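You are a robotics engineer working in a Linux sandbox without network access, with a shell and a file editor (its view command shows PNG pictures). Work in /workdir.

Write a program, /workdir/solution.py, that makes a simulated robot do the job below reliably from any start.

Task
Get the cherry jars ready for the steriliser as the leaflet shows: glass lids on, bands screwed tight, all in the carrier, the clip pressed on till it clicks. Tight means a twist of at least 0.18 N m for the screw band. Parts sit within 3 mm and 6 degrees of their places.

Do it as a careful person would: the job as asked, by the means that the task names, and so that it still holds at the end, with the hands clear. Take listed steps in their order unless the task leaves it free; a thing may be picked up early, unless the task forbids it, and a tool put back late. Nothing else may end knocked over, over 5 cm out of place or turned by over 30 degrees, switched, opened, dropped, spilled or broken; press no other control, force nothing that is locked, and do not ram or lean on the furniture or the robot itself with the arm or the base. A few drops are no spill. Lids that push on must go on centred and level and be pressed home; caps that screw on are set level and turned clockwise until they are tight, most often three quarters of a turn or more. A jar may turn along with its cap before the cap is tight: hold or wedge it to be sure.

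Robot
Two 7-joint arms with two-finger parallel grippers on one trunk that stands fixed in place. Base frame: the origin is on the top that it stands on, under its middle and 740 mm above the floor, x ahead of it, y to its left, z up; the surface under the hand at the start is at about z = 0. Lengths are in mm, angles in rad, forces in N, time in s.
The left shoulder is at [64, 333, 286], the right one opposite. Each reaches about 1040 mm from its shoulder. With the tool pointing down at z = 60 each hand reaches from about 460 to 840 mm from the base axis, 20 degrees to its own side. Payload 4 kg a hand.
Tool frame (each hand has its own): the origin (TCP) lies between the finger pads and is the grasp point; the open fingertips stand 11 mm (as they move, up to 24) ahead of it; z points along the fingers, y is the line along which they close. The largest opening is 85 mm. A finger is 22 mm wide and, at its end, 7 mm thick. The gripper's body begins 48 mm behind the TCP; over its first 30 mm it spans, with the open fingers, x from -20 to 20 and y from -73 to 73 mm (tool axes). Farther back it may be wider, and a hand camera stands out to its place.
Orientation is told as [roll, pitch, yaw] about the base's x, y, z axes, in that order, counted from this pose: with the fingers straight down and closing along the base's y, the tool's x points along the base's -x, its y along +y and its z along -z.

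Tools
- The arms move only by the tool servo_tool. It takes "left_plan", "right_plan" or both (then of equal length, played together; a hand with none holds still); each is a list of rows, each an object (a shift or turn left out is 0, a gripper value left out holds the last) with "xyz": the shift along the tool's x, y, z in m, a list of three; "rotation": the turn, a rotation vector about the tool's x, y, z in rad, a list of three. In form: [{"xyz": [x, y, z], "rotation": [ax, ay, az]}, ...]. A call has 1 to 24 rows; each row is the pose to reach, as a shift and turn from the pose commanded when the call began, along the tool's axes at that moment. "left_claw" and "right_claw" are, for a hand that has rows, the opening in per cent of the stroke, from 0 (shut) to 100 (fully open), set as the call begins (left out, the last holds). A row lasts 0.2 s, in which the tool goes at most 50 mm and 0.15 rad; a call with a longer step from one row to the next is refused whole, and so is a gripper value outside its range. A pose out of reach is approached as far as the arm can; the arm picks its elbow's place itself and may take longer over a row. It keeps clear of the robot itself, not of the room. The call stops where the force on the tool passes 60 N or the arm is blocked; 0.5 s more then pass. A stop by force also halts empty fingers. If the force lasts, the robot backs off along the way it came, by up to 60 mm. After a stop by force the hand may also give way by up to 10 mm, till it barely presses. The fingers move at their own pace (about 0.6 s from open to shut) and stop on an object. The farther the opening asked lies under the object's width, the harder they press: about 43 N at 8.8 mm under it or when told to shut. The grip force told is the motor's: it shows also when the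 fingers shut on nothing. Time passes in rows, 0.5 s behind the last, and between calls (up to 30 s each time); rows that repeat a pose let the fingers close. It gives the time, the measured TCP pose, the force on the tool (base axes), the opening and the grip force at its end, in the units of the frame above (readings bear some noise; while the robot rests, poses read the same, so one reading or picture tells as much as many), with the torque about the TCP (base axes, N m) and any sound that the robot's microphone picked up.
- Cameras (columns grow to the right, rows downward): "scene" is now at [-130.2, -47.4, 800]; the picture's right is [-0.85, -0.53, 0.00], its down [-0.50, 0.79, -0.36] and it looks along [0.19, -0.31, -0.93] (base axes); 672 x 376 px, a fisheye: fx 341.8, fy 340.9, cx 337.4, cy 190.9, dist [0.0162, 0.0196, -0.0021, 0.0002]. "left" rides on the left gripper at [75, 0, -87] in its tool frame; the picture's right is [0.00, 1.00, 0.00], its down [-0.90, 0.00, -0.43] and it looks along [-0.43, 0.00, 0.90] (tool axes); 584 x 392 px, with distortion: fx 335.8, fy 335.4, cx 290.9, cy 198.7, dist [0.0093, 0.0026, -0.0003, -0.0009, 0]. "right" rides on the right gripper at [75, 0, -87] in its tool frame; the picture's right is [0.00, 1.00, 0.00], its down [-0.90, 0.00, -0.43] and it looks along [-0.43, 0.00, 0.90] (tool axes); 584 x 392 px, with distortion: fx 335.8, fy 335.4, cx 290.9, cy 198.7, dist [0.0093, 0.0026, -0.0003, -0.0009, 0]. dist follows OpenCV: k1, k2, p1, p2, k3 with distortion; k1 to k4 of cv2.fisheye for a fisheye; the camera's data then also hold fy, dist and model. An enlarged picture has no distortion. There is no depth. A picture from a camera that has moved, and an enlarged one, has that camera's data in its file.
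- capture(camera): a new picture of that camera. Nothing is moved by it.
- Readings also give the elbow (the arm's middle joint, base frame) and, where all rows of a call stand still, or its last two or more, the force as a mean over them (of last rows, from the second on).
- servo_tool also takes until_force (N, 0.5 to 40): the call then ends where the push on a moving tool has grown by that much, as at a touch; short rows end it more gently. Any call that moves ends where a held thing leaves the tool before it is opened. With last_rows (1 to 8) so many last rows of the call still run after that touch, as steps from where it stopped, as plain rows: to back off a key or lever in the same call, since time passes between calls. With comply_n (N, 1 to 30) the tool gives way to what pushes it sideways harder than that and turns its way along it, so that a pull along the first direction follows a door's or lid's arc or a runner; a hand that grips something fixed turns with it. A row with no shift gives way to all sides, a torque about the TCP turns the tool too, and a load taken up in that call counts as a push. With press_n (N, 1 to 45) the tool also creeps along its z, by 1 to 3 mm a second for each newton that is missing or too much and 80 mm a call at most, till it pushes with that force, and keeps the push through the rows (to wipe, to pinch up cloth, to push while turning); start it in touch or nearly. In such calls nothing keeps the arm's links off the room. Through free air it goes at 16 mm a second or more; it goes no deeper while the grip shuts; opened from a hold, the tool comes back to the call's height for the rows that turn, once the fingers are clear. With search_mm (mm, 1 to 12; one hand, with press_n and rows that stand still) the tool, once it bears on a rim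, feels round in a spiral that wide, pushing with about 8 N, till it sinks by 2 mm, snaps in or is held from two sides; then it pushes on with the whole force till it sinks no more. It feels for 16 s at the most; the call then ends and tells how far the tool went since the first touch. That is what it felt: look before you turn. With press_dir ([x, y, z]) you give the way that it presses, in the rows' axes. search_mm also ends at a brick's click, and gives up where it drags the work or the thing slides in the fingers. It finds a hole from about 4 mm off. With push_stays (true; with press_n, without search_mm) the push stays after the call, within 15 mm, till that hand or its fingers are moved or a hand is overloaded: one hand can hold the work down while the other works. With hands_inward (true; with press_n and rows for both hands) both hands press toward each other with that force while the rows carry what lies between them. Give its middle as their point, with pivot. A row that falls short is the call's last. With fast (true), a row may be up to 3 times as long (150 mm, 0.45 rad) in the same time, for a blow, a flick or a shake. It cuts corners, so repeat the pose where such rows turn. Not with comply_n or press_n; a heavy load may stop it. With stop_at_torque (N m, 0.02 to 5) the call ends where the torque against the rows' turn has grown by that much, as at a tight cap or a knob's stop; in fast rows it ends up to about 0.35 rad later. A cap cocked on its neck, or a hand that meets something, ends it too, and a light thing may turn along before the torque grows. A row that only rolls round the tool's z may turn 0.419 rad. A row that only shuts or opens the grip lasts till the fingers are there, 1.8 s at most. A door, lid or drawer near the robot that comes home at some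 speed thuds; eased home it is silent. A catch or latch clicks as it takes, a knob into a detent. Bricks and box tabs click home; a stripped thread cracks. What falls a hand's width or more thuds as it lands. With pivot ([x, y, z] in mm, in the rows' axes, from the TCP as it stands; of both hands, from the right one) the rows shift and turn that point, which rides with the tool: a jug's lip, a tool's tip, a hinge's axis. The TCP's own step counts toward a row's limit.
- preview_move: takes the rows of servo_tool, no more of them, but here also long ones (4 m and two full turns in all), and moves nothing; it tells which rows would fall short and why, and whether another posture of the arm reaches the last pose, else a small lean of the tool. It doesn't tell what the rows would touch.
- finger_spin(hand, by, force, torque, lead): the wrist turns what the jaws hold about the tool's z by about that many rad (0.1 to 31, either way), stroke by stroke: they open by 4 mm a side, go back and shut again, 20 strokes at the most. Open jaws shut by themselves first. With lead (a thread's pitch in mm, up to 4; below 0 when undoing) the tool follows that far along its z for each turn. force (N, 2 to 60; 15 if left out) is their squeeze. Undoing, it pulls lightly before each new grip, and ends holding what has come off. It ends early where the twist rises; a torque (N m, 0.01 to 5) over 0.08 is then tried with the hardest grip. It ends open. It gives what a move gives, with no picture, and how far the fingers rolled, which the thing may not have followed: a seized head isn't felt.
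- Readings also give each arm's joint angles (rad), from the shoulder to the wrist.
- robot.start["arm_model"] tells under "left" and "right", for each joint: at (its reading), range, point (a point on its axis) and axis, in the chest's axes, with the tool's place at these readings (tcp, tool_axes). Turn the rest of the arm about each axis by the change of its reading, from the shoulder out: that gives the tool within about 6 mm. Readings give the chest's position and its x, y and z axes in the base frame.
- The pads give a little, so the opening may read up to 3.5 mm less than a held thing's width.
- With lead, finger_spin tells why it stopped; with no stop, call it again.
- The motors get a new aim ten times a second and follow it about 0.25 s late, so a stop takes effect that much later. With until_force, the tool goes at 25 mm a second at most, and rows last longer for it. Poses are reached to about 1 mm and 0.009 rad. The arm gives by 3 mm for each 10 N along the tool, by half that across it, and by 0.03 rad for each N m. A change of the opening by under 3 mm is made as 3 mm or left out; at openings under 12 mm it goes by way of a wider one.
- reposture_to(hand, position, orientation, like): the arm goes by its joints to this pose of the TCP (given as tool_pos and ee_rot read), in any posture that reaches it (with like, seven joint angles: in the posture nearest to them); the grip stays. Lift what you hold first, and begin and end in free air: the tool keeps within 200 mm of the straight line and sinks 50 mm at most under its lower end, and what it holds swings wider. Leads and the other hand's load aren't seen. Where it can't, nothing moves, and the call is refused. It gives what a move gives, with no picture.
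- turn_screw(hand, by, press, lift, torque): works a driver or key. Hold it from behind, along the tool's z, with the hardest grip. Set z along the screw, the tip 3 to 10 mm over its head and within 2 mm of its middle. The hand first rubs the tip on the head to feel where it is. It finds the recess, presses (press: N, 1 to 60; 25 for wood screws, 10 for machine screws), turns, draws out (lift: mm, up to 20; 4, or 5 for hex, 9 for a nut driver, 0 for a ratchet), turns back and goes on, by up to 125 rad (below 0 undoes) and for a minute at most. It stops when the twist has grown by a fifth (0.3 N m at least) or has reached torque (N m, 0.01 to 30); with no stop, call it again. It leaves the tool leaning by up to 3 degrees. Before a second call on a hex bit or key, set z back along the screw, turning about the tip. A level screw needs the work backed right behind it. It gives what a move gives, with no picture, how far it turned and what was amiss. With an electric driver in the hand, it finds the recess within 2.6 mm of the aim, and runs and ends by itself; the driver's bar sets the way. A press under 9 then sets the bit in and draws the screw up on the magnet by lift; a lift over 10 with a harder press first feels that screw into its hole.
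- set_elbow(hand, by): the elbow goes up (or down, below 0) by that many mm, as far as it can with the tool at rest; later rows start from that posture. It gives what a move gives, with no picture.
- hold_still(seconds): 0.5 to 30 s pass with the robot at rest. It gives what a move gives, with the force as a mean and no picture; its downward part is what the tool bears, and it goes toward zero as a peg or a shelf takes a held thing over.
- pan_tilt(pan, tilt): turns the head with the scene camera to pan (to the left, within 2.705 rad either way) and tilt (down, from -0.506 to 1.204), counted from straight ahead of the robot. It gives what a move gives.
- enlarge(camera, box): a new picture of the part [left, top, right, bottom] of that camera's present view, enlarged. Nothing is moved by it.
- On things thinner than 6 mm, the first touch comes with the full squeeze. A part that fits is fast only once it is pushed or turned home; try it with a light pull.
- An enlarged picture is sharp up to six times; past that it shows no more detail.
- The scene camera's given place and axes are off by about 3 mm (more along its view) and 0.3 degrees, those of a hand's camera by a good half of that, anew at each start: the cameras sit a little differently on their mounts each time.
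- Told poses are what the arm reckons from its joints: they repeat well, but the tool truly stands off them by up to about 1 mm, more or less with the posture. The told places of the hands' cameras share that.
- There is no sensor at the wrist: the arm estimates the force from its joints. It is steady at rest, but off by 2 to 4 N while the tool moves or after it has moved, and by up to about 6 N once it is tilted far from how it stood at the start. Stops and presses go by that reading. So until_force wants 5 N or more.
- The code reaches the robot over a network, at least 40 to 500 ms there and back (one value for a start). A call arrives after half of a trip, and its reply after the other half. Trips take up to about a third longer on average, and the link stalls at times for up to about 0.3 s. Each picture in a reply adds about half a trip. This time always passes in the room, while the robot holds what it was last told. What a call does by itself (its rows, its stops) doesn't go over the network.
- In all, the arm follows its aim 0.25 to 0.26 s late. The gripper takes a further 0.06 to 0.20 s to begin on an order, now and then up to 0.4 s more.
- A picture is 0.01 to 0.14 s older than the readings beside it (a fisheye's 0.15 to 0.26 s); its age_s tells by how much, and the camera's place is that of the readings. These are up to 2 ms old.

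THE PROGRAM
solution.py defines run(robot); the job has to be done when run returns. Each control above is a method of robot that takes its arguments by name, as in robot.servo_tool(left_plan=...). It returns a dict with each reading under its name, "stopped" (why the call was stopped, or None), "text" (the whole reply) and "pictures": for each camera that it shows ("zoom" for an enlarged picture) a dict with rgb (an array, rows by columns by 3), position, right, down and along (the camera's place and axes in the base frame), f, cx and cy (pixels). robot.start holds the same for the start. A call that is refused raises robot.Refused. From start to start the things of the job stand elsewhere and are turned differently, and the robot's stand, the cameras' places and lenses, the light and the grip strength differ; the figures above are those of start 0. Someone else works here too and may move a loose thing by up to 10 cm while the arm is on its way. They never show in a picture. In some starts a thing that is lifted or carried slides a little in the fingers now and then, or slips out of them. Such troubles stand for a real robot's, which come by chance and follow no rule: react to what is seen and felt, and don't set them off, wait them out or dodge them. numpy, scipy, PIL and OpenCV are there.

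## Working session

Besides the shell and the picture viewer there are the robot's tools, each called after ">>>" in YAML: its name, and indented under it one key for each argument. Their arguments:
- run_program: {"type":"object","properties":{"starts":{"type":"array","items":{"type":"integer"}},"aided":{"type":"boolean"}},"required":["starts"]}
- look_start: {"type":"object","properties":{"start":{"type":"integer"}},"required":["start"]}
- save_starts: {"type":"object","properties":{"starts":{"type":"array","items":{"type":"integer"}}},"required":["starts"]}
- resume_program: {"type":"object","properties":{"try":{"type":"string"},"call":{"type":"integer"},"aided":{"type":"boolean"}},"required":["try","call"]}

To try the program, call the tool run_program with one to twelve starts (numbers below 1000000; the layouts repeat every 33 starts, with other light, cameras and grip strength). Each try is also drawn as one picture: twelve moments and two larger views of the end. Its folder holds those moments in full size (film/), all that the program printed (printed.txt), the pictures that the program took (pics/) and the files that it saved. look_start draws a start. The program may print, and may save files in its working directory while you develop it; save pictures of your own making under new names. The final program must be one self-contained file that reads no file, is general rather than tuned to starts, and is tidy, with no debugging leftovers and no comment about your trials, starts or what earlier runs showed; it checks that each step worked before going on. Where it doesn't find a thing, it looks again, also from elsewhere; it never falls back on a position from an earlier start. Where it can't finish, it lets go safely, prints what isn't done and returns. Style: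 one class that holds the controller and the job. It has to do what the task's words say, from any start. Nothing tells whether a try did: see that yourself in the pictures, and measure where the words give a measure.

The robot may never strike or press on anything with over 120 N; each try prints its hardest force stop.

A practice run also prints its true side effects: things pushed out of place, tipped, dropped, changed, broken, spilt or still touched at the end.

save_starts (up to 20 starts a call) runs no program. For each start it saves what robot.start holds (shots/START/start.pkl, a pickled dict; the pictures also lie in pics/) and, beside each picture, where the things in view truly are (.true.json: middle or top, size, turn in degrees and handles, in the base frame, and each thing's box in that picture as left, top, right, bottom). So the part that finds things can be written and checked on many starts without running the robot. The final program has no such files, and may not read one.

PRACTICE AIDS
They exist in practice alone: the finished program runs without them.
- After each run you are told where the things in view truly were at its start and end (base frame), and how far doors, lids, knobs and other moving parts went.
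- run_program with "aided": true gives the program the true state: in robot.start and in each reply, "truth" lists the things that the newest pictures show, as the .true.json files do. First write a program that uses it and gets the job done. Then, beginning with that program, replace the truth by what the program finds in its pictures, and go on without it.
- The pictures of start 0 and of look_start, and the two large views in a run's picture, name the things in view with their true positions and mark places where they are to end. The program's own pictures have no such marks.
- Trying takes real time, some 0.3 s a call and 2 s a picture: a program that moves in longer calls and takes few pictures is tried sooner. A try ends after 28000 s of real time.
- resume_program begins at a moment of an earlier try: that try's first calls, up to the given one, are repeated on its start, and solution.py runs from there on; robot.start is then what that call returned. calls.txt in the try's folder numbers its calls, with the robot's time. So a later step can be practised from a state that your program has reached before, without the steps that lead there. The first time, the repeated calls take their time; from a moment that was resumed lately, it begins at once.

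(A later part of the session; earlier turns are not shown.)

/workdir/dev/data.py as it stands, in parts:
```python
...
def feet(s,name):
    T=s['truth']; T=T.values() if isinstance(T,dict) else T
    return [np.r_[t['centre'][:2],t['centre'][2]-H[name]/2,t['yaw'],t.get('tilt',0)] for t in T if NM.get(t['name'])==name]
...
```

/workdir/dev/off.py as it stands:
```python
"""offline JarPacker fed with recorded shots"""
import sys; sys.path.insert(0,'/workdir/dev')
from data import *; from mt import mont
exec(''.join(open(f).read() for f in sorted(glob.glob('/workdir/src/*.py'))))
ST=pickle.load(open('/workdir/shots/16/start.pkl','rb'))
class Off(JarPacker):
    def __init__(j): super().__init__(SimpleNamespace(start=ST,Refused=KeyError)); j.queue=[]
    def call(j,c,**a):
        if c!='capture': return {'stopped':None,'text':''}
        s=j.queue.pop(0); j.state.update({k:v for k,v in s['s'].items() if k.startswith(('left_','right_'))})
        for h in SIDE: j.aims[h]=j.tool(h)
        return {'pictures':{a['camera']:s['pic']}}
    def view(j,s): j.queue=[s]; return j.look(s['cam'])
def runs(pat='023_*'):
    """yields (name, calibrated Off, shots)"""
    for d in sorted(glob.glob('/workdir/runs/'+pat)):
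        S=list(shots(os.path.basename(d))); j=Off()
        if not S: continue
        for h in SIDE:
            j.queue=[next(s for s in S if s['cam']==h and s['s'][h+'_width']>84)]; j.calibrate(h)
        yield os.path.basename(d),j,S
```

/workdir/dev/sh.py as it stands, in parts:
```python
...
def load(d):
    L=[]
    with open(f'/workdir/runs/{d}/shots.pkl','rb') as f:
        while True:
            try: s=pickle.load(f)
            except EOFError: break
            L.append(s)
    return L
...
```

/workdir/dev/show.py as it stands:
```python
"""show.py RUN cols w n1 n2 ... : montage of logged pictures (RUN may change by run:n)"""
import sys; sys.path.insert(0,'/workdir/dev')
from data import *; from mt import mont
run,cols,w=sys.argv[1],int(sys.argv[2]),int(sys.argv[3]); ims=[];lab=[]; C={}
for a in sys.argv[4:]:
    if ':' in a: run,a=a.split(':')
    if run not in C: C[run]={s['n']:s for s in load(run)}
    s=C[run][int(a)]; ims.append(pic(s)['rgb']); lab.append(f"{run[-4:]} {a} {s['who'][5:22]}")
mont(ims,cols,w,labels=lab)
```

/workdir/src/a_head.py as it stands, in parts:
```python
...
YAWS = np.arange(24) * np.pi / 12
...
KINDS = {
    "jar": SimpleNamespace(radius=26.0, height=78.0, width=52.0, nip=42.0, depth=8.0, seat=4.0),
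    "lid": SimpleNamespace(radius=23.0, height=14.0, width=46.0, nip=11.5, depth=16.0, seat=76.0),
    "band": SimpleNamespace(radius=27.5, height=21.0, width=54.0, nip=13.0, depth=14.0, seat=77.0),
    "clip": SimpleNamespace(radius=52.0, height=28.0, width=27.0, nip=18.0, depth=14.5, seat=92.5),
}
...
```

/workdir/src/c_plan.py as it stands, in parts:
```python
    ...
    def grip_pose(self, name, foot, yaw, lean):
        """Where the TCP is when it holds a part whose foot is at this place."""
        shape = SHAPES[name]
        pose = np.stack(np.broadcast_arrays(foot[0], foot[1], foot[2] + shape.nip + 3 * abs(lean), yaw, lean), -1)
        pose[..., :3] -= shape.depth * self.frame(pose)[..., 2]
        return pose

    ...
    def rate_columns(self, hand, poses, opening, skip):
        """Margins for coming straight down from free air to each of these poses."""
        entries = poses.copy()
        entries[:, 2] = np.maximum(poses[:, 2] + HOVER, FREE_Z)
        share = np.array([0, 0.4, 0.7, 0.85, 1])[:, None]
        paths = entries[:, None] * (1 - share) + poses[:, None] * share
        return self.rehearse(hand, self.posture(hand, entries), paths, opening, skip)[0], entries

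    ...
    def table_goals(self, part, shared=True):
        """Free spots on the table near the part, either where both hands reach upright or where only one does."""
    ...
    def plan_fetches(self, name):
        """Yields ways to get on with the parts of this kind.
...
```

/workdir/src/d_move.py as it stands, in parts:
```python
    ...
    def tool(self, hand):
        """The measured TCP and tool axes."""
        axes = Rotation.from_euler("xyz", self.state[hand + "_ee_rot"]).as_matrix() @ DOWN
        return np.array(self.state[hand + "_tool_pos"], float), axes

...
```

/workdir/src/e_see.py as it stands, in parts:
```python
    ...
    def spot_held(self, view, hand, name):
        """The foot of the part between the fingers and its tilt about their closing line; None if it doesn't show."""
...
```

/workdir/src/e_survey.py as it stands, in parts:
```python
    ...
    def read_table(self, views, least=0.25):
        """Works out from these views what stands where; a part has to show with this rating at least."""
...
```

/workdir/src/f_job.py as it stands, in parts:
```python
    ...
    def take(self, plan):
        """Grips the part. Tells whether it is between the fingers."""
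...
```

```bash
cd /workdir && sed -n '22,34p;268,299p' runs/035_start168/log.txt | cut -c1-200; sed -n '186,193p' runs/035_start176/log.txt | cut -c1-200
```

```text
18 reachable<approach<fetch preview_move {} ['every row is in reach']
19 40s sight<fetch R 2 {'right_claw': 84.7} [418.2, 247.4, 140.0] [0.0, 0.002, -3.138] F [0.8, 0.7, 0.6] Tz -0.05 0.04 w 72.0 q3 -0.017 
20 look<sight<fetch PIC right
SPOT sight jar ok con 0.63 col 0.64 moved [2.8, -9.5] true ([0.4, 0.3, 0.0], 0, 104.0)
SPOT sight band ok con 0.67 col 1.00 moved [7.6, 0.6] true ([-0.1, 0.4, 0.5], 0, 40.0)
SPOT sight jar NONE con 0.57 col 0.07 moved [0.5, -3.0] true ([0.9, 1.0, 0.0], 0, 12.0)
RESULT sight jar 
21 41s take<fetch R 1 {'right_claw': 84.7} [420.7, 237.7, 129.7] [0.0, 0.0, -3.138] F [0.5, 1.0, 1.6] Tz 0.04 0.03 w 72.0 q3 -0.019 
22 45s feel<take R 14 {'until_force': 8} [421.0, 237.7, 50.1] [0.002, 0.0, -3.138] F [0.8, 0.0, 0.8] Tz 0.07 0.03 w 72.0 q3 -0.017 
23 47s grip<take<fetch R 1 {'right_claw': 0.0} [422.7, 239.6, 55.8] [0.0, -0.002, -3.138] F [2.3, 3.1, 6.4] Tz 0.03 0.03 w 0.0 q3 -0.019 
24 49s grip<take<fetch R 1 {'right_claw': 84.7} [422.7, 239.5, 55.8] [0.0, -0.005, -3.14] F [1.0, 0.5, 1.4] Tz 0.0 0.03 w 72.3 q3 -0.019 
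EVENT fail take jar 
EVENT survey start_over
175 reachable<approach<fetch preview_move {} ['every row is in reach']
176 330s sight<fetch R 2 {'right_claw': 87.1} [508.6, -298.2, 117.2] [-0.003, 0.0, -1.051] F [1.2, 0.4, 1.7] Tz -0.1 -0.12 w 74.2 q3 -0.037 
177 look<sight<fetch PIC right
SPOT sight band ok con 0.69 col 1.00 moved [-11.5, 0.3] true ([-0.1, -1.2, 0.5], 0, -99.0)
RESULT sight band 
178 330s take<fetch R 1 {'right_claw': 87.1} [497.4, -297.7, 107.1] [-0.003, -0.001, -1.051] F [1.5, 0.2, 2.0] Tz -0.06 -0.11 w 74.2 q3 -0.038 
179 334s feel<take R 14 {'until_force': 8} [497.3, -297.8, 27.2] [-0.003, 0.0, -1.051] F [0.8, 1.1, 0.1] Tz -0.01 -0.11 w 74.2 q3 -0.023 
180 336s grip<take<fetch R 1 {'right_claw': 0.0} [497.2, -297.7, 27.3] [-0.003, 0.0, -1.051] F [0.8, 1.0, 0.1] Tz -0.02 -0.12 w 54.4 q3 -0.023 
RESULT take band 
181 340s put<fetch R 16 {} [416.9, 30.0, 194.2] [0.0, -0.001, -0.204] F [0.4, 0.6, -0.5] Tz 0.02 -0.11 w 53.1 q3 -0.295 
182 look<aim<put<fetch PIC right
HELD band (-0.7, 'true', ([0.9, -1.0, 0.3], 0, -57.0))
SPOT find_top lid ok con 0.50 col 1.00 moved [2.8, 0.2] true ([-0.1, -0.3, 0.0], 0, 71.0)
183 reachable<aim<put<fetch preview_move {} ['every row is in reach']
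184 341s aim<put<fetch R 1 {} [399.2, 34.3, 193.3] [0.0, -0.001, -0.204] F [1.0, 1.6, 2.3] Tz 0.1 -0.11 w 53.1 q3 -0.298 
185 346s feel<seat<put R 18 {'until_force': 8} [400.4, 34.6, 108.6] [0.0, -0.001, -0.204] F [0.3, 0.0, -0.2] Tz -0.05 -0.11 w 53.1 q3 -0.26 ['stopped in row 17 (right hand): the force on the tool chan
RESULT seat 
186 346s grip<put<fetch R 1 {'right_claw': 77.6} [400.5, 34.5, 108.7] [0.0, -0.001, -0.204] F [0.3, 0.0, -0.1] Tz -0.05 -0.1 w 65.9 q3 -0.26 
187 348s rise<put<fetch R 2 {} [399.7, 34.7, 199.6] [0.002, -0.001, -0.204] F [0.2, 0.2, 1.0] Tz -0.02 -0.11 w 65.9 q3 -0.304 
188 look<confirm<put<fetch PIC right
SPOT confirm band NONE con 0.41 col 0.68 moved [-9.0, 3.3] true ([-7.2, 1.5, -0.5], 49, -65.0)
189 348s rise<confirm<put R 1 {} [400.1, 33.7, 224.2] [0.002, -0.001, -0.204] F [-0.1, 1.4, -0.7] Tz -0.11 -0.11 w 65.9 q3 -0.312 
190 look<confirm<put<fetch PIC right
SPOT confirm band NONE con 0.44 col 0.69 moved [-8.7, 3.6] true ([-7.5, 1.1, -0.5], 49, -65.0)
191 350s rise<confirm<put R 1 {} [400.1, 34.2, 248.7] [0.002, -0.001, -0.204] F [1.5, 0.2, 1.0] Tz -0.01 -0.11 w 65.9 q3 -0.319 
EVENT fail confirm 
192 356s feel<put<fetch R 24 {'until_force': 8} [399.8, 34.3, 108.7] [0.0, -0.001, -0.204] F [1.5, 2.1, -0.1] Tz 0.01 -0.11 w 65.9 q3 -0.274 
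193 357s grip<put<fetch R 1 {'right_claw': 0.0} [401.8, 34.9, 111.2] [0.002, -0.006, -0.209] F [3.1, 3.1, 2.0] Tz 0.0 -0.11 w 49.3 q3 -0.272 
194 358s rise<put<fetch R 2 {} [399.7, 33.9, 193.5] [0.0, 0.002, -0.208] F [1.7, 0.8, 0.3] Tz -0.1 -0.12 w 48.6 q3 -0.288 
195 359s put<fetch R 1 {} [417.0, 29.6, 194.5] [0.002, 0.002, -0.208] F [0.9, 1.3, -0.5] Tz 0.08 -0.11 w 48.6 q3 -0.286 
196 360s grip<bring_back<put<fetch R 1 {'right_claw': 77.6} [417.0, 29.4, 194.3] [0.002, 0.002, -0.208] F [0.5, 1.2, 0.0] Tz 0.05 -0.12 w 65.9 q3 -0.286 
EVENT fail put band 
SPOT sight band ok con 0.74 col 1.00 moved [-3.9, -2.8] true ([-0.4, 1.6, 0.5], 0, 143.0)
SPOT sight clip NONE con 0.57 col 0.00 moved [7.4, -4.1] true ([0.4, 1.5, 0.0], 0, -41.0)
RESULT sight band 
124 268s take<fetch R 1 {'right_claw': 87.1} [344.3, 21.5, 107.3] [-0.002, 0.0, 0.524] F [1.3, 0.7, 0.2] Tz 0.07 0.13 w 74.4 q3 -0.054 
125 272s feel<take R 14 {'until_force': 8} [344.2, 20.9, 26.4] [-0.002, 0.0, 0.524] F [0.4, 0.5, 1.1] Tz -0.07 0.13 w 74.4 q3 -0.042 
126 274s grip<take<fetch R 1 {'right_claw': 0.0} [344.4, 21.0, 26.7] [-0.002, 0.0, 0.524] F [0.6, 0.6, 1.2] Tz -0.07 0.13 w 0.0 q3 -0.042 
127 275s grip<take<fetch R 1 {'right_claw': 87.1} [344.4, 21.0, 26.7] [-0.002, 0.0, 0.524] F [0.5, 0.6, 1.3] Tz -0.07 0.12 w 74.1 q3 -0.042 
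EVENT fail take band 
```

```bash
cd /workdir && sed -n '48,60p' runs/035_start184/log.txt | cut -c1-150; grep -n -e TABLE -e 'SPOT sight' -e EVENT runs/035_start184/log.txt | sed -e "s/('band[^)]*), //g" -e "s/('lid[^)]*)//g" | cut -c1-250 | head -24; tail -12 runs/035_start169/log.txt | cut -c1-260
```

```text
32 64s rise<travel<send<approach<fetch R 1 {} [191.5, 157.8, 175.2] [-0.003, 0.0, 2.706] F [0.6, 1.7, -0.4] Tz 0.06 -0.01 w 64.4 q3 0.014 
33 67s swing<travel<send<approach<fetch R 0 {} [-26.0, 167.2, 464.9] [-0.473, -0.317, 3.103] F [-0.3, 0.4, -0.2] Tz -0.19 0.0 w 64.4 q3 -0.152 
34 71s swing<travel<send<approach<fetch R 0 {} [-118.5, 297.4, 199.5] [0.0, -0.167, 2.358] F [1.6, 0.6, 0.3] Tz 0.3 -0.01 w 64.4 q3 0.0 
35 reachable<approach<fetch preview_move {} ["right hand would fall short: row 18, 19, 20, 21, 22, 23, 24 (row 18: the arm would meet the robot's body
36 reachable<approach<fetch preview_move {} ["right hand would fall short: row 20, 21, 22, 23, 24 (row 20: the arm would meet the robot's body"]
37 swing<travel<send<approach<fetch reposture_to REFUSED it found no way there; nothing moved
38 73s rise<travel<send<approach<fetch R 3 {} [-118.2, 296.8, 300.3] [0.0, -0.167, 2.36] F [0.4, 0.8, -0.3] Tz 0.19 0.0 w 64.4 q3 0.01 
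39 swing<travel<send<approach<fetch reposture_to REFUSED it found no way there; nothing moved
40 74s rise<travel<send<approach<fetch R 2 {} [-117.8, 297.1, 379.3] [-0.002, -0.167, 2.36] F [1.3, 0.7, -0.3] Tz 0.07 -0.01 w 64.4 q3 0.019 
41 swing<travel<send<approach<fetch reposture_to REFUSED it found no way there; nothing moved
42 76s swing<travel<park<send<approach R 0 {} [105.2, 195.0, 648.8] [0.087, -0.63, 1.799] F [-0.1, 1.0, 0.5] Tz 0.11 -0.01 w 64.4 q3 -0.042 
43 81s swing<travel<park<send<approach R 0 {} [534.3, -235.8, 532.5] [-0.3, -0.12, 1.911] F [0.2, 0.5, 0.2] Tz 0.06 0.0 w 64.4 q3 0.003 
44 86s swing<travel<park<send<approach R 0 {} [233.7, -690.4, 429.6] [-0.002, 0.002, 2.019] F [-0.7, -0.4, -0.3] Tz 0.04 -0.01 w 64.4 q3 0.031 
1:EVENT survey run
18:TABLE 5 6s car [149.67 183.98  -0.44] [('jar', [134.0, -19.0], 0.67), ('jar', [-119.0, 298.0], 0.65), ('jar', [-88.0, 396.0], 0.58), ('clip', [413.0, -71.0], 0.52), , , ] [[-124.49, 900.17, 0.56, 230.0], [278.08, 196.65, 0.56, 220.0]] 29
25:SPOT sight jar ok con 0.70 col 0.72 moved [-3.7, -0.3] true ([-0.2, -0.6, 0.0], 0, 120.0)
26:SPOT sight lid NONE con 0.59 col 0.48 moved [-0.1, -2.3] true ([-1.4, -1.5, 0.0], 0, 40.0)
27:SPOT sight band NONE con 0.74 col 0.49 moved [-3.5, 0.2] true ([-0.2, -1.2, 0.5], 0, -118.0)
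28:SPOT sight lid ok con 0.60 col 1.00 moved [0.2, -1.8] true ([-1.3, -2.2, 0.0], 0, 128.0)
67:SPOT sight jar ok con 0.52 col 0.87 moved [1.9, -3.4] true ([-0.8, -0.5, 0.0], 0, -154.0)
68:SPOT sight jar ok con 0.48 col 0.65 moved [1.2, -4.7] true ([-1.7, -0.1, 0.0], 0, 133.0)
88:EVENT survey fetch
102:TABLE 5 5s car [148.73 177.08  -0.42] [('jar', [-88.0, 395.0], 0.6), ('clip', [414.0, -73.0], 0.52), , , ] [[-124.49, 900.17, 0.56, 230.0], [278.08, 196.65, 0.56, 220.0]] 25
111:TABLE 9 8s car [148.73 177.08  -0.42] [('clip', [409.0, -69.0], 0.63), ('jar', [-89.0, 395.0], 0.61), , , ] [[-124.49, 900.17, 0.56, 230.0], [275.44, 200.89, 0.56, 215.0]] 26
121:TABLE 13 14s car [148.73 177.08  -0.42] [('clip', [409.0, -69.0], 0.63), ('jar', [-88.0, 395.0], 0.62), , , ] [[-124.49, 900.17, 0.56, 230.0], [275.44, 200.89, 0.56, 215.0]] 28
131:SPOT sight jar NONE con 0.41 col 0.68 moved [0.5, -3.7] true ([-1.4, -0.7, 0.0], 0, 133.0)
132:EVENT fail sight jar 
133:EVENT survey start_over
148:TABLE 5 5s car [148.73 177.08  -0.42] [('clip', [414.0, -73.0], 0.52), , , , ('jar', [-88.0, 395.0], 0.37)] [[-124.49, 900.17, 0.56, 230.0], [278.08, 196.65, 0.56, 220.0]] 26
161:SPOT sight jar ok con 0.48 col 0.96 moved [1.1, -4.3] true ([-1.6, -0.1, 0.0], 0, 133.0)
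162:SPOT sight band NONE con 0.51 col 0.07 moved [7.1, 20.1] true ([-10.8, -20.7, 0.5], 0, -118.0)
164:EVENT survey fetch
178:TABLE 5 4s car [148.73 177.08  -0.42] [('jar', [-89.0, 395.0], 0.62), ('clip', [413.0, -71.0], 0.52), , , ] [[-124.49, 900.17, 0.56, 230.0], [278.08, 196.65, 0.56, 220.0]] 26
187:TABLE 9 8s car [148.73 177.08  -0.42] [('clip', [409.0, -70.0], 0.64), ('jar', [-89.0, 395.0], 0.62), , , ] [[-124.49, 900.17, 0.56, 230.0], [275.44, 200.89, 0.56, 215.0]] 26
197:TABLE 13 13s car [148.73 177.08  -0.42] [('clip', [409.0, -70.0], 0.64), ('jar', [-89.0, 395.0], 0.63), , , ] [[-124.49, 900.17, 0.56, 230.0], [275.44, 200.89, 0.56, 215.0]] 32
205:SPOT sight jar NONE con 0.42 col 0.69 moved [1.6, -3.5] true ([-1.4, -0.5, 0.0], 0, 133.0)
206:EVENT fail sight jar 
447 917s swing<travel<send<press_clip R 0 {} [113.9, 117.4, 235.0] [0.0, 0.0, -1.573] F [0.3, -0.9, -0.9] Tz -0.22 -0.02 w 38.8 q3 0.026 
448 look<press_clip PIC right
SPOT press_clip clip ok con 0.65 col 1.00 moved [0.0, -1.5] true ([0.8, 0.7, 1.5], 0, 111.0)
449 919s press_clip R 3 {'right_claw': 0.0} [113.8, 116.4, 164.6] [-0.002, -0.002, -1.573] F [-0.5, -0.6, 0.3] Tz -0.05 -0.03 w 0.0 q3 0.012 
450 921s feel<press_clip R 5 {'until_force': 8} [113.7, 116.6, 146.1] [-0.002, -0.002, -1.573] F [0.8, 1.4, 2.8] Tz -0.08 -0.03 w 0.0 q3 0.007 ['stopped in row 5 (right hand): the force on the tool changed by as much as was asked']
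451 923s press_clip R 5 {'press_n': 15, 'press_dir': [0.0019999986666669333, 0.0019999946666709335, 0.9999960000053334]} [113.8, 116.7, 146.0] [-0.002, 0.0, -1.571] F [-1.1, -2.2, 15.8] Tz -0.08 -0.03 w 0.0 q3 0.005 
452 924s press_clip R 5 {'press_n': 25, 'press_dir': [0.0020000026666549334, 0.0, 0.9999979999926667]} [113.8, 116.9, 145.9] [-0.002, 0.0, -1.571] F [-1.4, -5.2, 25.9] Tz -0.08 -0.03 w 0.0 q3 0.005 
453 926s press_clip R 5 {'press_n': 35, 'press_dir': [0.0020000026666549334, 0.0, 0.9999979999926667]} [113.8, 116.9, 145.8] [-0.002, 0.004, -1.571] F [-1.4, -6.7, 35.0] Tz -0.08 -0.03 w 0.0 q3 0.005 
454 928s press_clip R 5 {'press_n': 45, 'press_dir': [0.0020000026666549334, 0.0, 0.9999979999926667]} [113.6, 116.5, 144.8] [-0.002, 0.002, -1.571] F [-2.8, -12.2, 45.7] Tz -0.09 -0.03 w 0.0 q3 0.003 ['heard: snap']
455 929s rise<press_clip R 2 {} [114.1, 116.3, 193.4] [0.0, 0.002, -1.574] F [-1.0, -1.0, -2.2] Tz -0.2 -0.02 w 0.0 q3 -0.007 
456 931s grip<press_clip R 1 {'right_claw': 100.0} [114.3, 116.3, 192.8] [0.0, 0.0, -1.573] F [-1.0, -1.1, -2.5] Tz -0.2 -0.02 w 84.8 q3 -0.007 
457 932s rise<let_go R 2 {} [114.4, 116.1, 250.2] [0.0, 0.002, -1.574] F [1.5, 0.1, -0.9] Tz -0.09 -0.03 w 84.8 q3 -0.016 
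```

```bash
cd /workdir && python - <<'E'
import glob,re,ast,numpy as np
D={}
for f in sorted(glob.glob('runs/035_*/log.txt')+glob.glob('runs/026_*/log.txt')+glob.glob('runs/03[24]_*/log.txt')):
    L=open(f).read().split('\n')
    for i,l in enumerate(L):
        if l.startswith('HELD') and 'NONE' not in l:
            k=l.split()[1]; m=re.search(r'\[([-\d., ]+)\]',L[i-2]); z0=float(m[1].split(',')[2]); zs=[]
            for l2 in L[i+1:i+30]:
                if 'feel<seat' in l2: zs.append(float(re.search(r'\[([-\d., ]+)\]',l2)[1].split(',')[2]))
                if l2.startswith(('RESULT seat','EVENT fail seat')): break
            D.setdefault(k,[]).append((zs,l.split()[2]))
for k,v in D.items(): print(k,sorted(z[0] for z,t in v if len(z)==1),[x for x in v if len(x[0])!=1],[t for z,t in v if abs(float(t[1:-1]))>2])
E
grep -n TABLE runs/035_start168/log.txt | head -2 | grep -o "('jar[^)]*)" | tr '\n' ' '; python dev/show.py 035_start168 3 584 20 182 188 190 035_start184:$(grep -B1 'SPOT sight jar NONE con 0.41' runs/035_start184/log.txt | head -1 | cut -d' ' -f1) $(grep -B1 'SPOT sight jar ok con 0.48 col 0.96' runs/035_start184/log.txt | head -1 | cut -d' ' -f1)
```

```text
jar [49.9, 50.0, 50.5, 50.8, 53.6, 53.7, 53.8, 53.8, 53.8, 53.8, 53.8, 53.8, 53.9, 53.9, 53.9, 53.9, 53.9, 53.9, 53.9, 54.0, 54.0, 54.0, 54.0, 54.0, 54.1, 54.1, 54.1, 54.1, 54.1, 54.1, 54.1, 54.1, 54.1, 54.1, 54.1, 54.2, 54.2, 54.2, 54.2, 54.2, 54.2, 54.2, 54.2, 54.2, 54.2, 54.2, 54.2, 54.2, 54.3, 54.3, 54.3, 54.3, 54.3, 54.3, 54.3, 54.4, 54.4, 54.4, 54.4, 54.5, 54.5, 54.5, 54.5, 54.6, 54.6, 54.6, 54.6, 54.6, 54.6, 54.6, 54.6, 54.7, 54.7, 54.7, 54.7, 54.8, 55.0, 55.5, 56.3, 56.6, 57.3, 57.7, 60.3, 61.3] [([], '(0.0,')] []
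lid [27.4, 27.6, 103.1, 103.2, 103.2, 103.2, 103.2, 103.2, 103.3, 103.3, 103.3, 103.3, 103.3, 103.4, 103.4, 103.4, 103.4, 103.5, 103.5, 103.5, 103.5, 103.5, 103.5, 103.6, 103.6, 103.6, 103.7, 103.7, 103.7, 103.7, 103.7, 103.7, 103.7, 103.7, 103.7, 103.7, 103.8, 103.8, 103.8, 103.8, 103.8, 103.8, 103.8, 103.9, 103.9, 103.9, 103.9, 103.9, 103.9, 103.9, 103.9, 104.0, 104.0, 104.0, 104.0, 104.0, 104.0, 104.1, 104.1, 104.1, 104.1, 104.1, 104.1, 104.1, 104.2, 104.3, 104.3, 104.4, 104.5, 104.6, 105.8, 106.5, 107.1] [([], '(0.0,')] []
band [26.1, 103.5, 103.5, 103.7, 103.7, 103.7, 103.7, 103.8, 103.8, 103.8, 103.8, 103.9, 103.9, 103.9, 103.9, 104.0, 104.0, 104.0, 104.0, 104.0, 104.0, 104.1, 104.1, 104.1, 104.1, 104.1, 104.1, 104.1, 104.1, 104.1, 104.2, 104.2, 104.2, 104.2, 104.2, 104.2, 104.2, 104.2, 104.2, 104.2, 104.3, 104.3, 104.3, 104.3, 104.3, 104.3, 104.3, 104.4, 104.4, 104.4, 104.4, 104.4, 104.5, 104.5, 104.5, 104.5, 104.5, 104.6, 104.6, 104.6, 104.7, 104.7, 104.7, 104.7, 104.7, 104.7, 105.0, 105.0, 108.5, 108.6] [] []
clip [126.2, 126.3, 126.5, 126.5, 126.5, 126.6, 126.6, 126.7, 126.7, 126.8, 126.8, 126.8, 126.8, 126.9, 127.1, 127.1, 129.8] [] []
('jar', [238.0, 372.0], 0.72) ('jar', [222.0, 225.0], 0.67) ('jar', [418.0, 247.0], 0.57) ('jar', [239.0, 372.0], 0.72) ('jar', [222.0, 225.0], 0.66) ('jar', [388.0, 172.0], 0.66) 
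```

View /workdir/dev/t.jpg

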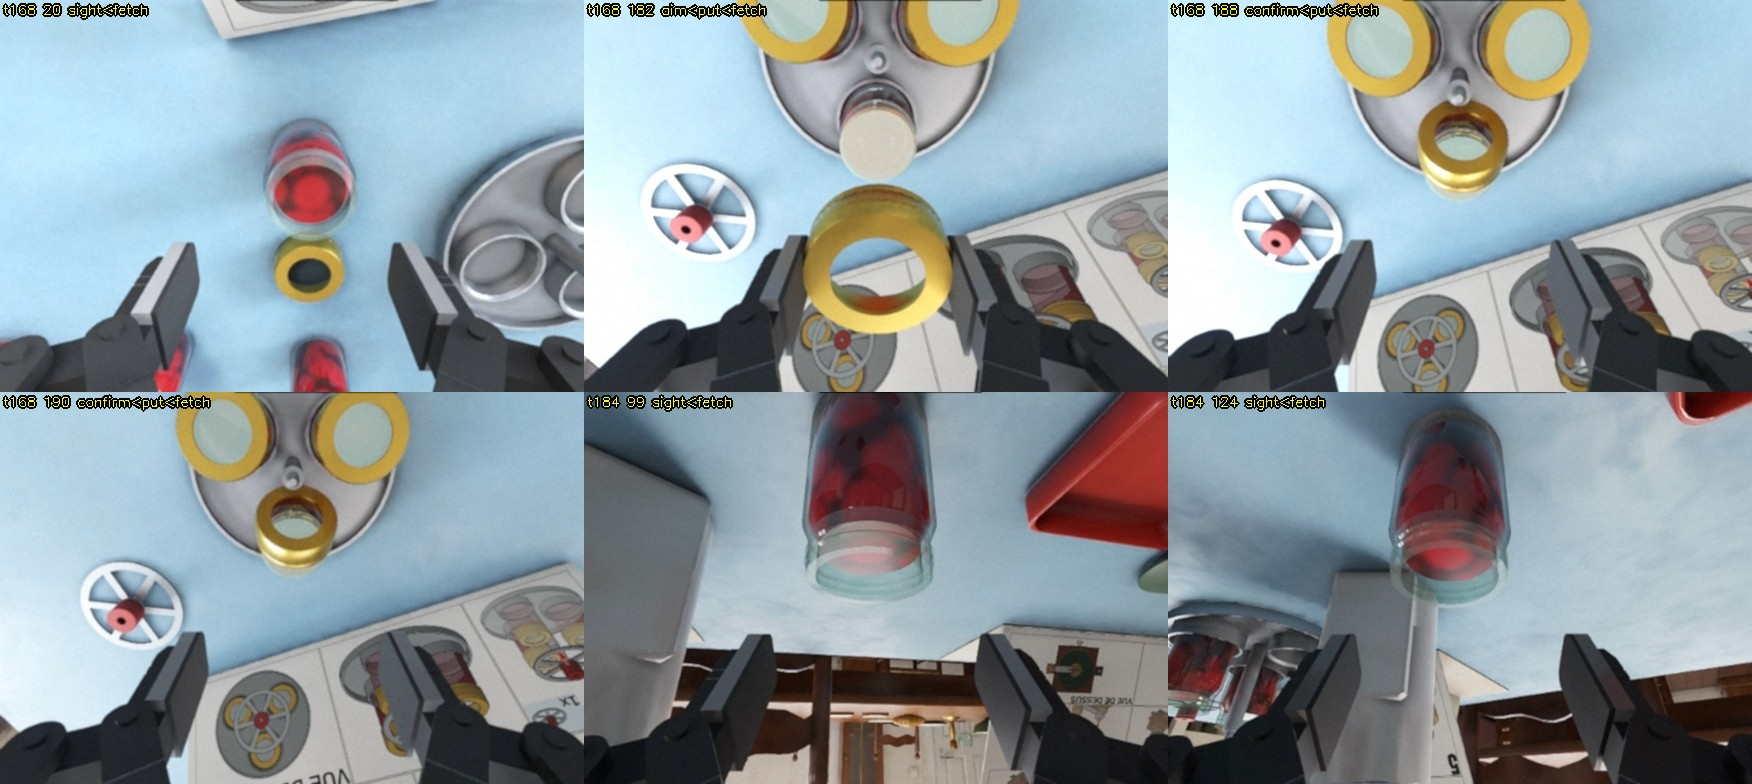

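```bash
cd /workdir && grep -n -B14 -A3 '^149 ' runs/025_start115/log.txt | cut -c1-170; grep -B6 -A7 '108.5\]' runs/026_*/log.txt runs/035_*/log.txt | grep -B6 -A7 'feel<seat<put.*108.5\]' | cut -c10-180; grep ODD runs/025_start115/log.txt | head -3
```

```text
224-140 309s put<fetch R 14 {} [246.4, 56.4, 194.3] [-0.003, 0.0, 0.154] F [0.6, 0.4, -0.6] Tz -0.06 -0.06 w 54.5 
225-141 look<aim<put<fetch PIC right
226-HELD band (0.0, 'true', ([1.5, 1.0, -0.2], 0, 136.0))
227-SPOT find_top lid ok con 0.67 col 1.00 moved [1.2, -0.5] true ([-0.2, 0.8, 0.0], 0, 174.0)
228-142 311s aim<put<fetch R 1 {} [228.4, 53.3, 193.8] [-0.002, -0.001, 0.154] F [-0.1, 2.4, -1.0] Tz 0.04 -0.06 w 54.5 
229-143 316s feel<seat<put R 18 {'until_force': 8} [228.0, 53.4, 104.3] [-0.002, 0.0, 0.154] F [0.5, 1.0, 2.3] Tz -0.02 -0.06 w 54.5 ['stopped in row 17 (right hand): the
230-RESULT seat 
231-144 317s grip<put<fetch R 1 {'right_claw': 77.6} [228.0, 53.4, 104.3] [-0.002, 0.0, 0.154] F [0.5, 1.0, 2.1] Tz -0.05 -0.06 w 66.5 
232-145 318s rise<put<fetch R 3 {} [228.3, 53.3, 194.4] [0.0, -0.002, 0.154] F [-0.3, 1.7, 0.1] Tz -0.01 -0.06 w 66.5 
233-146 look<confirm<put<fetch PIC right
234-SPOT confirm band NONE con 0.64 col 0.00 moved [-0.2, -0.6] true ([1.0, 0.4, 0.5], 0, 136.0)
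235-EVENT fail confirm 
236-147 323s feel<put<fetch R 16 {'until_force': 8} [228.4, 53.5, 103.8] [-0.002, 0.0, 0.154] F [1.0, 0.2, 2.2] Tz -0.06 -0.06 w 66.5 
237-148 325s grip<put<fetch R 1 {'right_claw': 0.0} [228.4, 53.6, 104.2] [-0.002, 0.0, 0.154] F [0.9, 0.3, 2.2] Tz -0.06 -0.06 w 54.5 
238:149 326s rise<put<fetch R 2 {} [228.4, 52.9, 194.0] [0.005, -0.002, 0.155] F [0.5, -0.1, -0.8] Tz -0.02 -0.06 w 0.0 ['stopped in row 2 (right hand): the held thing le
239-150 328s grip<put<fetch R 1 {'right_claw': 77.6} [228.3, 52.9, 194.1] [0.005, -0.002, 0.155] F [0.7, -0.1, -1.0] Tz -0.03 -0.06 w 65.5 
240-EVENT fail put band 
241-EVENT survey start_over
ODD []
ODD []
ODD []
```

```bash
cd /workdir && cat > /tmp/c5.py <<'E'
import sys; sys.path.insert(0,'/workdir/dev')
from off import *
R={}
f0=Off.fit
def fit(j,*a): j.last=f0(j,*a); return j.last
Off.fit=fit
for name,j,S in runs('035_*'):
    for s in S:
        if 'aim' not in s['who']: continue
        v=j.view(s); h=s['cam']; k=min(KINDS,key=lambda k:abs(KINDS[k].width-.7-j.state[h+'_width'])); r=j.spot_held(v,h,k); R.setdefault(k,[]).append(round(float(j.last[2]),2))
        if name.endswith('168') and s['n']==182: print(j.tool(h)[0],r,feet(s,'band'),feet(s,'lid'),feet(s,'jar'))
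for k,v in R.items(): print(k,np.quantile(v,[0,.1,.5,1]))
E
python /tmp/c5.py
```

```text
[416.9  30.  194.2] (array([417.06150401,  29.9665884 , 167.19788311]), np.float64(-0.011609789027693388)) [array([338. ,  88. ,  77.5,  11. ,   0. ]), array([319. ,   8. ,  77.5, 139. ,   0. ]), array([418. ,  29. , 167.5, -57. ,   0. ])] [array([321.,   8.,  76.,  41.,   0.]), array([400.,  34.,  76.,  71.,   0.]), array([337.,  88.,  76.,  90.,   0.])] [array([399.,  34.,   4., -14.,   0.]), array([ 319.,    8.,    4., -156.,    0.]), array([338.,  88.,   4.,  94.,   0.])]
jar [0.43 0.55 0.61 0.7 ]
lid [0.53 0.56 0.59 0.67]
band [0.64 0.65 0.7  0.73]
clip [0.59  0.599 0.64  0.7  ]
```

```bash
cd /workdir && cat > /tmp/c6.py <<'E'
import sys; sys.path.insert(0,'/workdir/dev')
from off import *
np.set_printoptions(suppress=True,linewidth=220,precision=0)
for name,j,S in runs('035_start184'):
    S=[s for s in S if 'survey' in s['who'] and 'calib' not in s['who']]
    j.read_table([j.view(s) for s in S[:5]])
    for r in j.rings:
        if min(np.hypot(*(r.at-p)) for p in([191,157],[109,148]))<20: r.holds=['jar']; r.seat=4
    j.read_table([j.view(s) for s in S[5:10]])
    pickle.dump({k:getattr(j,k) for k in('loose','clutter','leaflets','table','carrier','rings')},open('/tmp/s184.pkl','wb'))
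    p=[p for p in j.loose if p.kind=='jar'][0]; p.at=np.array([-88.,391,0]); print(np.array([c for c in j.clutter if np.hypot(*(c[:2]-p.at[:2]))<260]))
    for lean in(0,.17,-.17,.33,-.33,.45,-.45,.55,-.55,.7,-.7):
        print(lean,j.rate_columns('left',j.grip_pose('jar',p.at,YAWS,lean),72,[p])[0].clip(-9))
    print(j.arms['left'].limits*100,[g.foot for g in j.table_goals(p)])
E
python /tmp/c6.py
```

```text
[[-170.  530.   66.  210.]
 [-240.  470.   32.   60.]
 [-190.  470.   22.  200.]
 [-260.  490.   22.   40.]
 [-120.  490.   22.   90.]
 [-270.  510.   22.   20.]
 [-110.  510.   22.   50.]
 [-230.  550.   22.   70.]]
0 [-9. -9. -9. -9. -9. -9. -9. -9. -9. -0. -9. -9. -0. -9. -9. -9. -9. -9. -9. -9. -9. -9. -9. -9.]
0.17 [-8. -5. -1. -9. -9. -9. -8. -3. -9. -9. -9. -9. -9. -9. -3. -9. -9. -9. -9. -9. -9. -8. -9. -9.]
-0.17 [-9. -9. -3. -9. -9. -9. -9. -9. -9. -9. -9. -9. -9. -5. -1. -9. -9. -9. -8. -3. -3. -3. -9. -9.]
0.33 [-9. -9. -9. -1. -9. -6. -9. -0. -2. -3. -9. -9. -0. -9. -9. -9. -9. -9. -1. -9. -9. -9. -9. -9.]
-0.33 [ 4. -9. -9. -9. -9. -9. -1. -9. -9. -9. -9. -9. -9. -9. -9. -1. -9. -6. -6. -9. -9. -9. -9. -0.]
0.45 [-9. -9. -9. -2. -9. -9. -2. -4. -0. -5. -9. -9. -7. -9. -9. -7. -9. -9. -2. -9. -9. -9. -9. -9.]
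-0.45 [ 2. -9. -9. -7. -9. -9. -2. -9. -9. -9. -9. -9. -9. -9. -9. -2. -9. -9. -9. -9. -9. -9. -9. -9.]
0.55 [-9. -9. -9. -3. -9. -2. -3. -9. -9. -9. -9. -9. -9. -9. -9. -4. -2. -9. -3. -9. -9. -9. -9. -9.]
-0.55 [-0. -9. -9.  5. -2. -9. -3. -9. -9. -9. -9. -9. -9. -9. -9. -3. -9. -2. -9. -9. -9. -9. -9. -9.]
0.7 [-9. -9. -9. -2. -9. -1. -9. -9. -0. -9. -9. -9. -9. -9. -9. -7. -9. -9. -2. -9. -9. -9. -9. -9.]
-0.7 [-4. -9. -9. 19. 11. -7. -2. -9. -9. -9. -9. -9. -9. -9. -9. -2. -8. -1. -2. -4. -4. -4. -3. -1.]
[[-305.  305.]
 [-220.  220.]
 [-305.  305.]
 [   3.  253.]
 [-305.  305.]
 [-204.  204.]
 [-305.  305.]] [array([140.,  20.,   0.]), array([140., -60.,   0.]), array([220., -60.,   0.]), array([200.,  60.,   0.])]
```

```bash
cd /workdir && cat > /tmp/c7.py <<'E'
import sys,time; sys.path.insert(0,'/workdir/dev')
from off import *
np.set_printoptions(suppress=True,linewidth=220,precision=0)
j=Off(); vars(j).update(pickle.load(open('/tmp/s184.pkl','rb'))); p=[p for p in j.loose if p.kind=='jar'][0]; C=list(j.clutter)
for top in(999,60):
  j.clutter=[(*c[:3],min(c[3],top) if np.hypot(c[0]+170,c[1]-510)<70 else c[3]) for c in C]
  for at in([-88,395],[-87,391],[-90,388]):
    p.at=np.r_[at,0.]; t0=time.time()
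    print(top,at,[(q.hand[0],round(float(q.take[3]),1),float(q.take[4]),'R' if q.goal.ring else 'T',int(q.path[:,2].max())) for q in itertools.islice(j.plan_fetches('jar'),8)],int(time.time()-t0))
E
python /tmp/c7.py
```

```text
999 [-88, 395] [('l', 0.8, -0.7, 'T', 280)] 2
999 [-87, 391] [('l', 0.8, -0.7, 'T', 280), ('l', 0.8, -0.55, 'T', 350)] 3
999 [-90, 388] [('l', 0.8, -0.7, 'T', 280), ('l', 0.8, -0.55, 'T', 350), ('l', 0.8, -0.55, 'T', 350)] 3
60 [-88, 395] [('l', 0.8, -0.7, 'T', 280), ('l', 5.8, -0.3, 'T', 350), ('l', 5.8, -0.3, 'T', 350), ('l', 6.0, -0.3, 'T', 350), ('l', 6.0, -0.3, 'T', 350), ('l', 5.8, -0.3, 'T', 280), ('l', 5.8, -0.3, 'T', 350), ('l', 5.8, -0.3, 'T', 350)] 5
60 [-87, 391] [('l', 6.0, -0.55, 'T', 350), ('l', 0.8, -0.7, 'T', 280), ('l', 6.0, -0.3, 'T', 350), ('l', 6.0, -0.3, 'T', 350), ('l', 6.0, -0.3, 'T', 350), ('l', 6.0, -0.3, 'T', 350), ('l', 6.0, -0.3, 'T', 280), ('l', 5.8, -0.3, 'T', 350)] 4
60 [-90, 388] [('l', 6.0, -0.55, 'T', 350), ('l', 0.8, -0.7, 'T', 280), ('l', 6.0, -0.3, 'T', 350), ('l', 6.0, -0.3, 'T', 350), ('l', 6.0, -0.3, 'T', 350), ('l', 6.0, -0.3, 'T', 350), ('l', 6.0, -0.3, 'T', 350), ('l', 6.0, -0.3, 'T', 350)] 5
```

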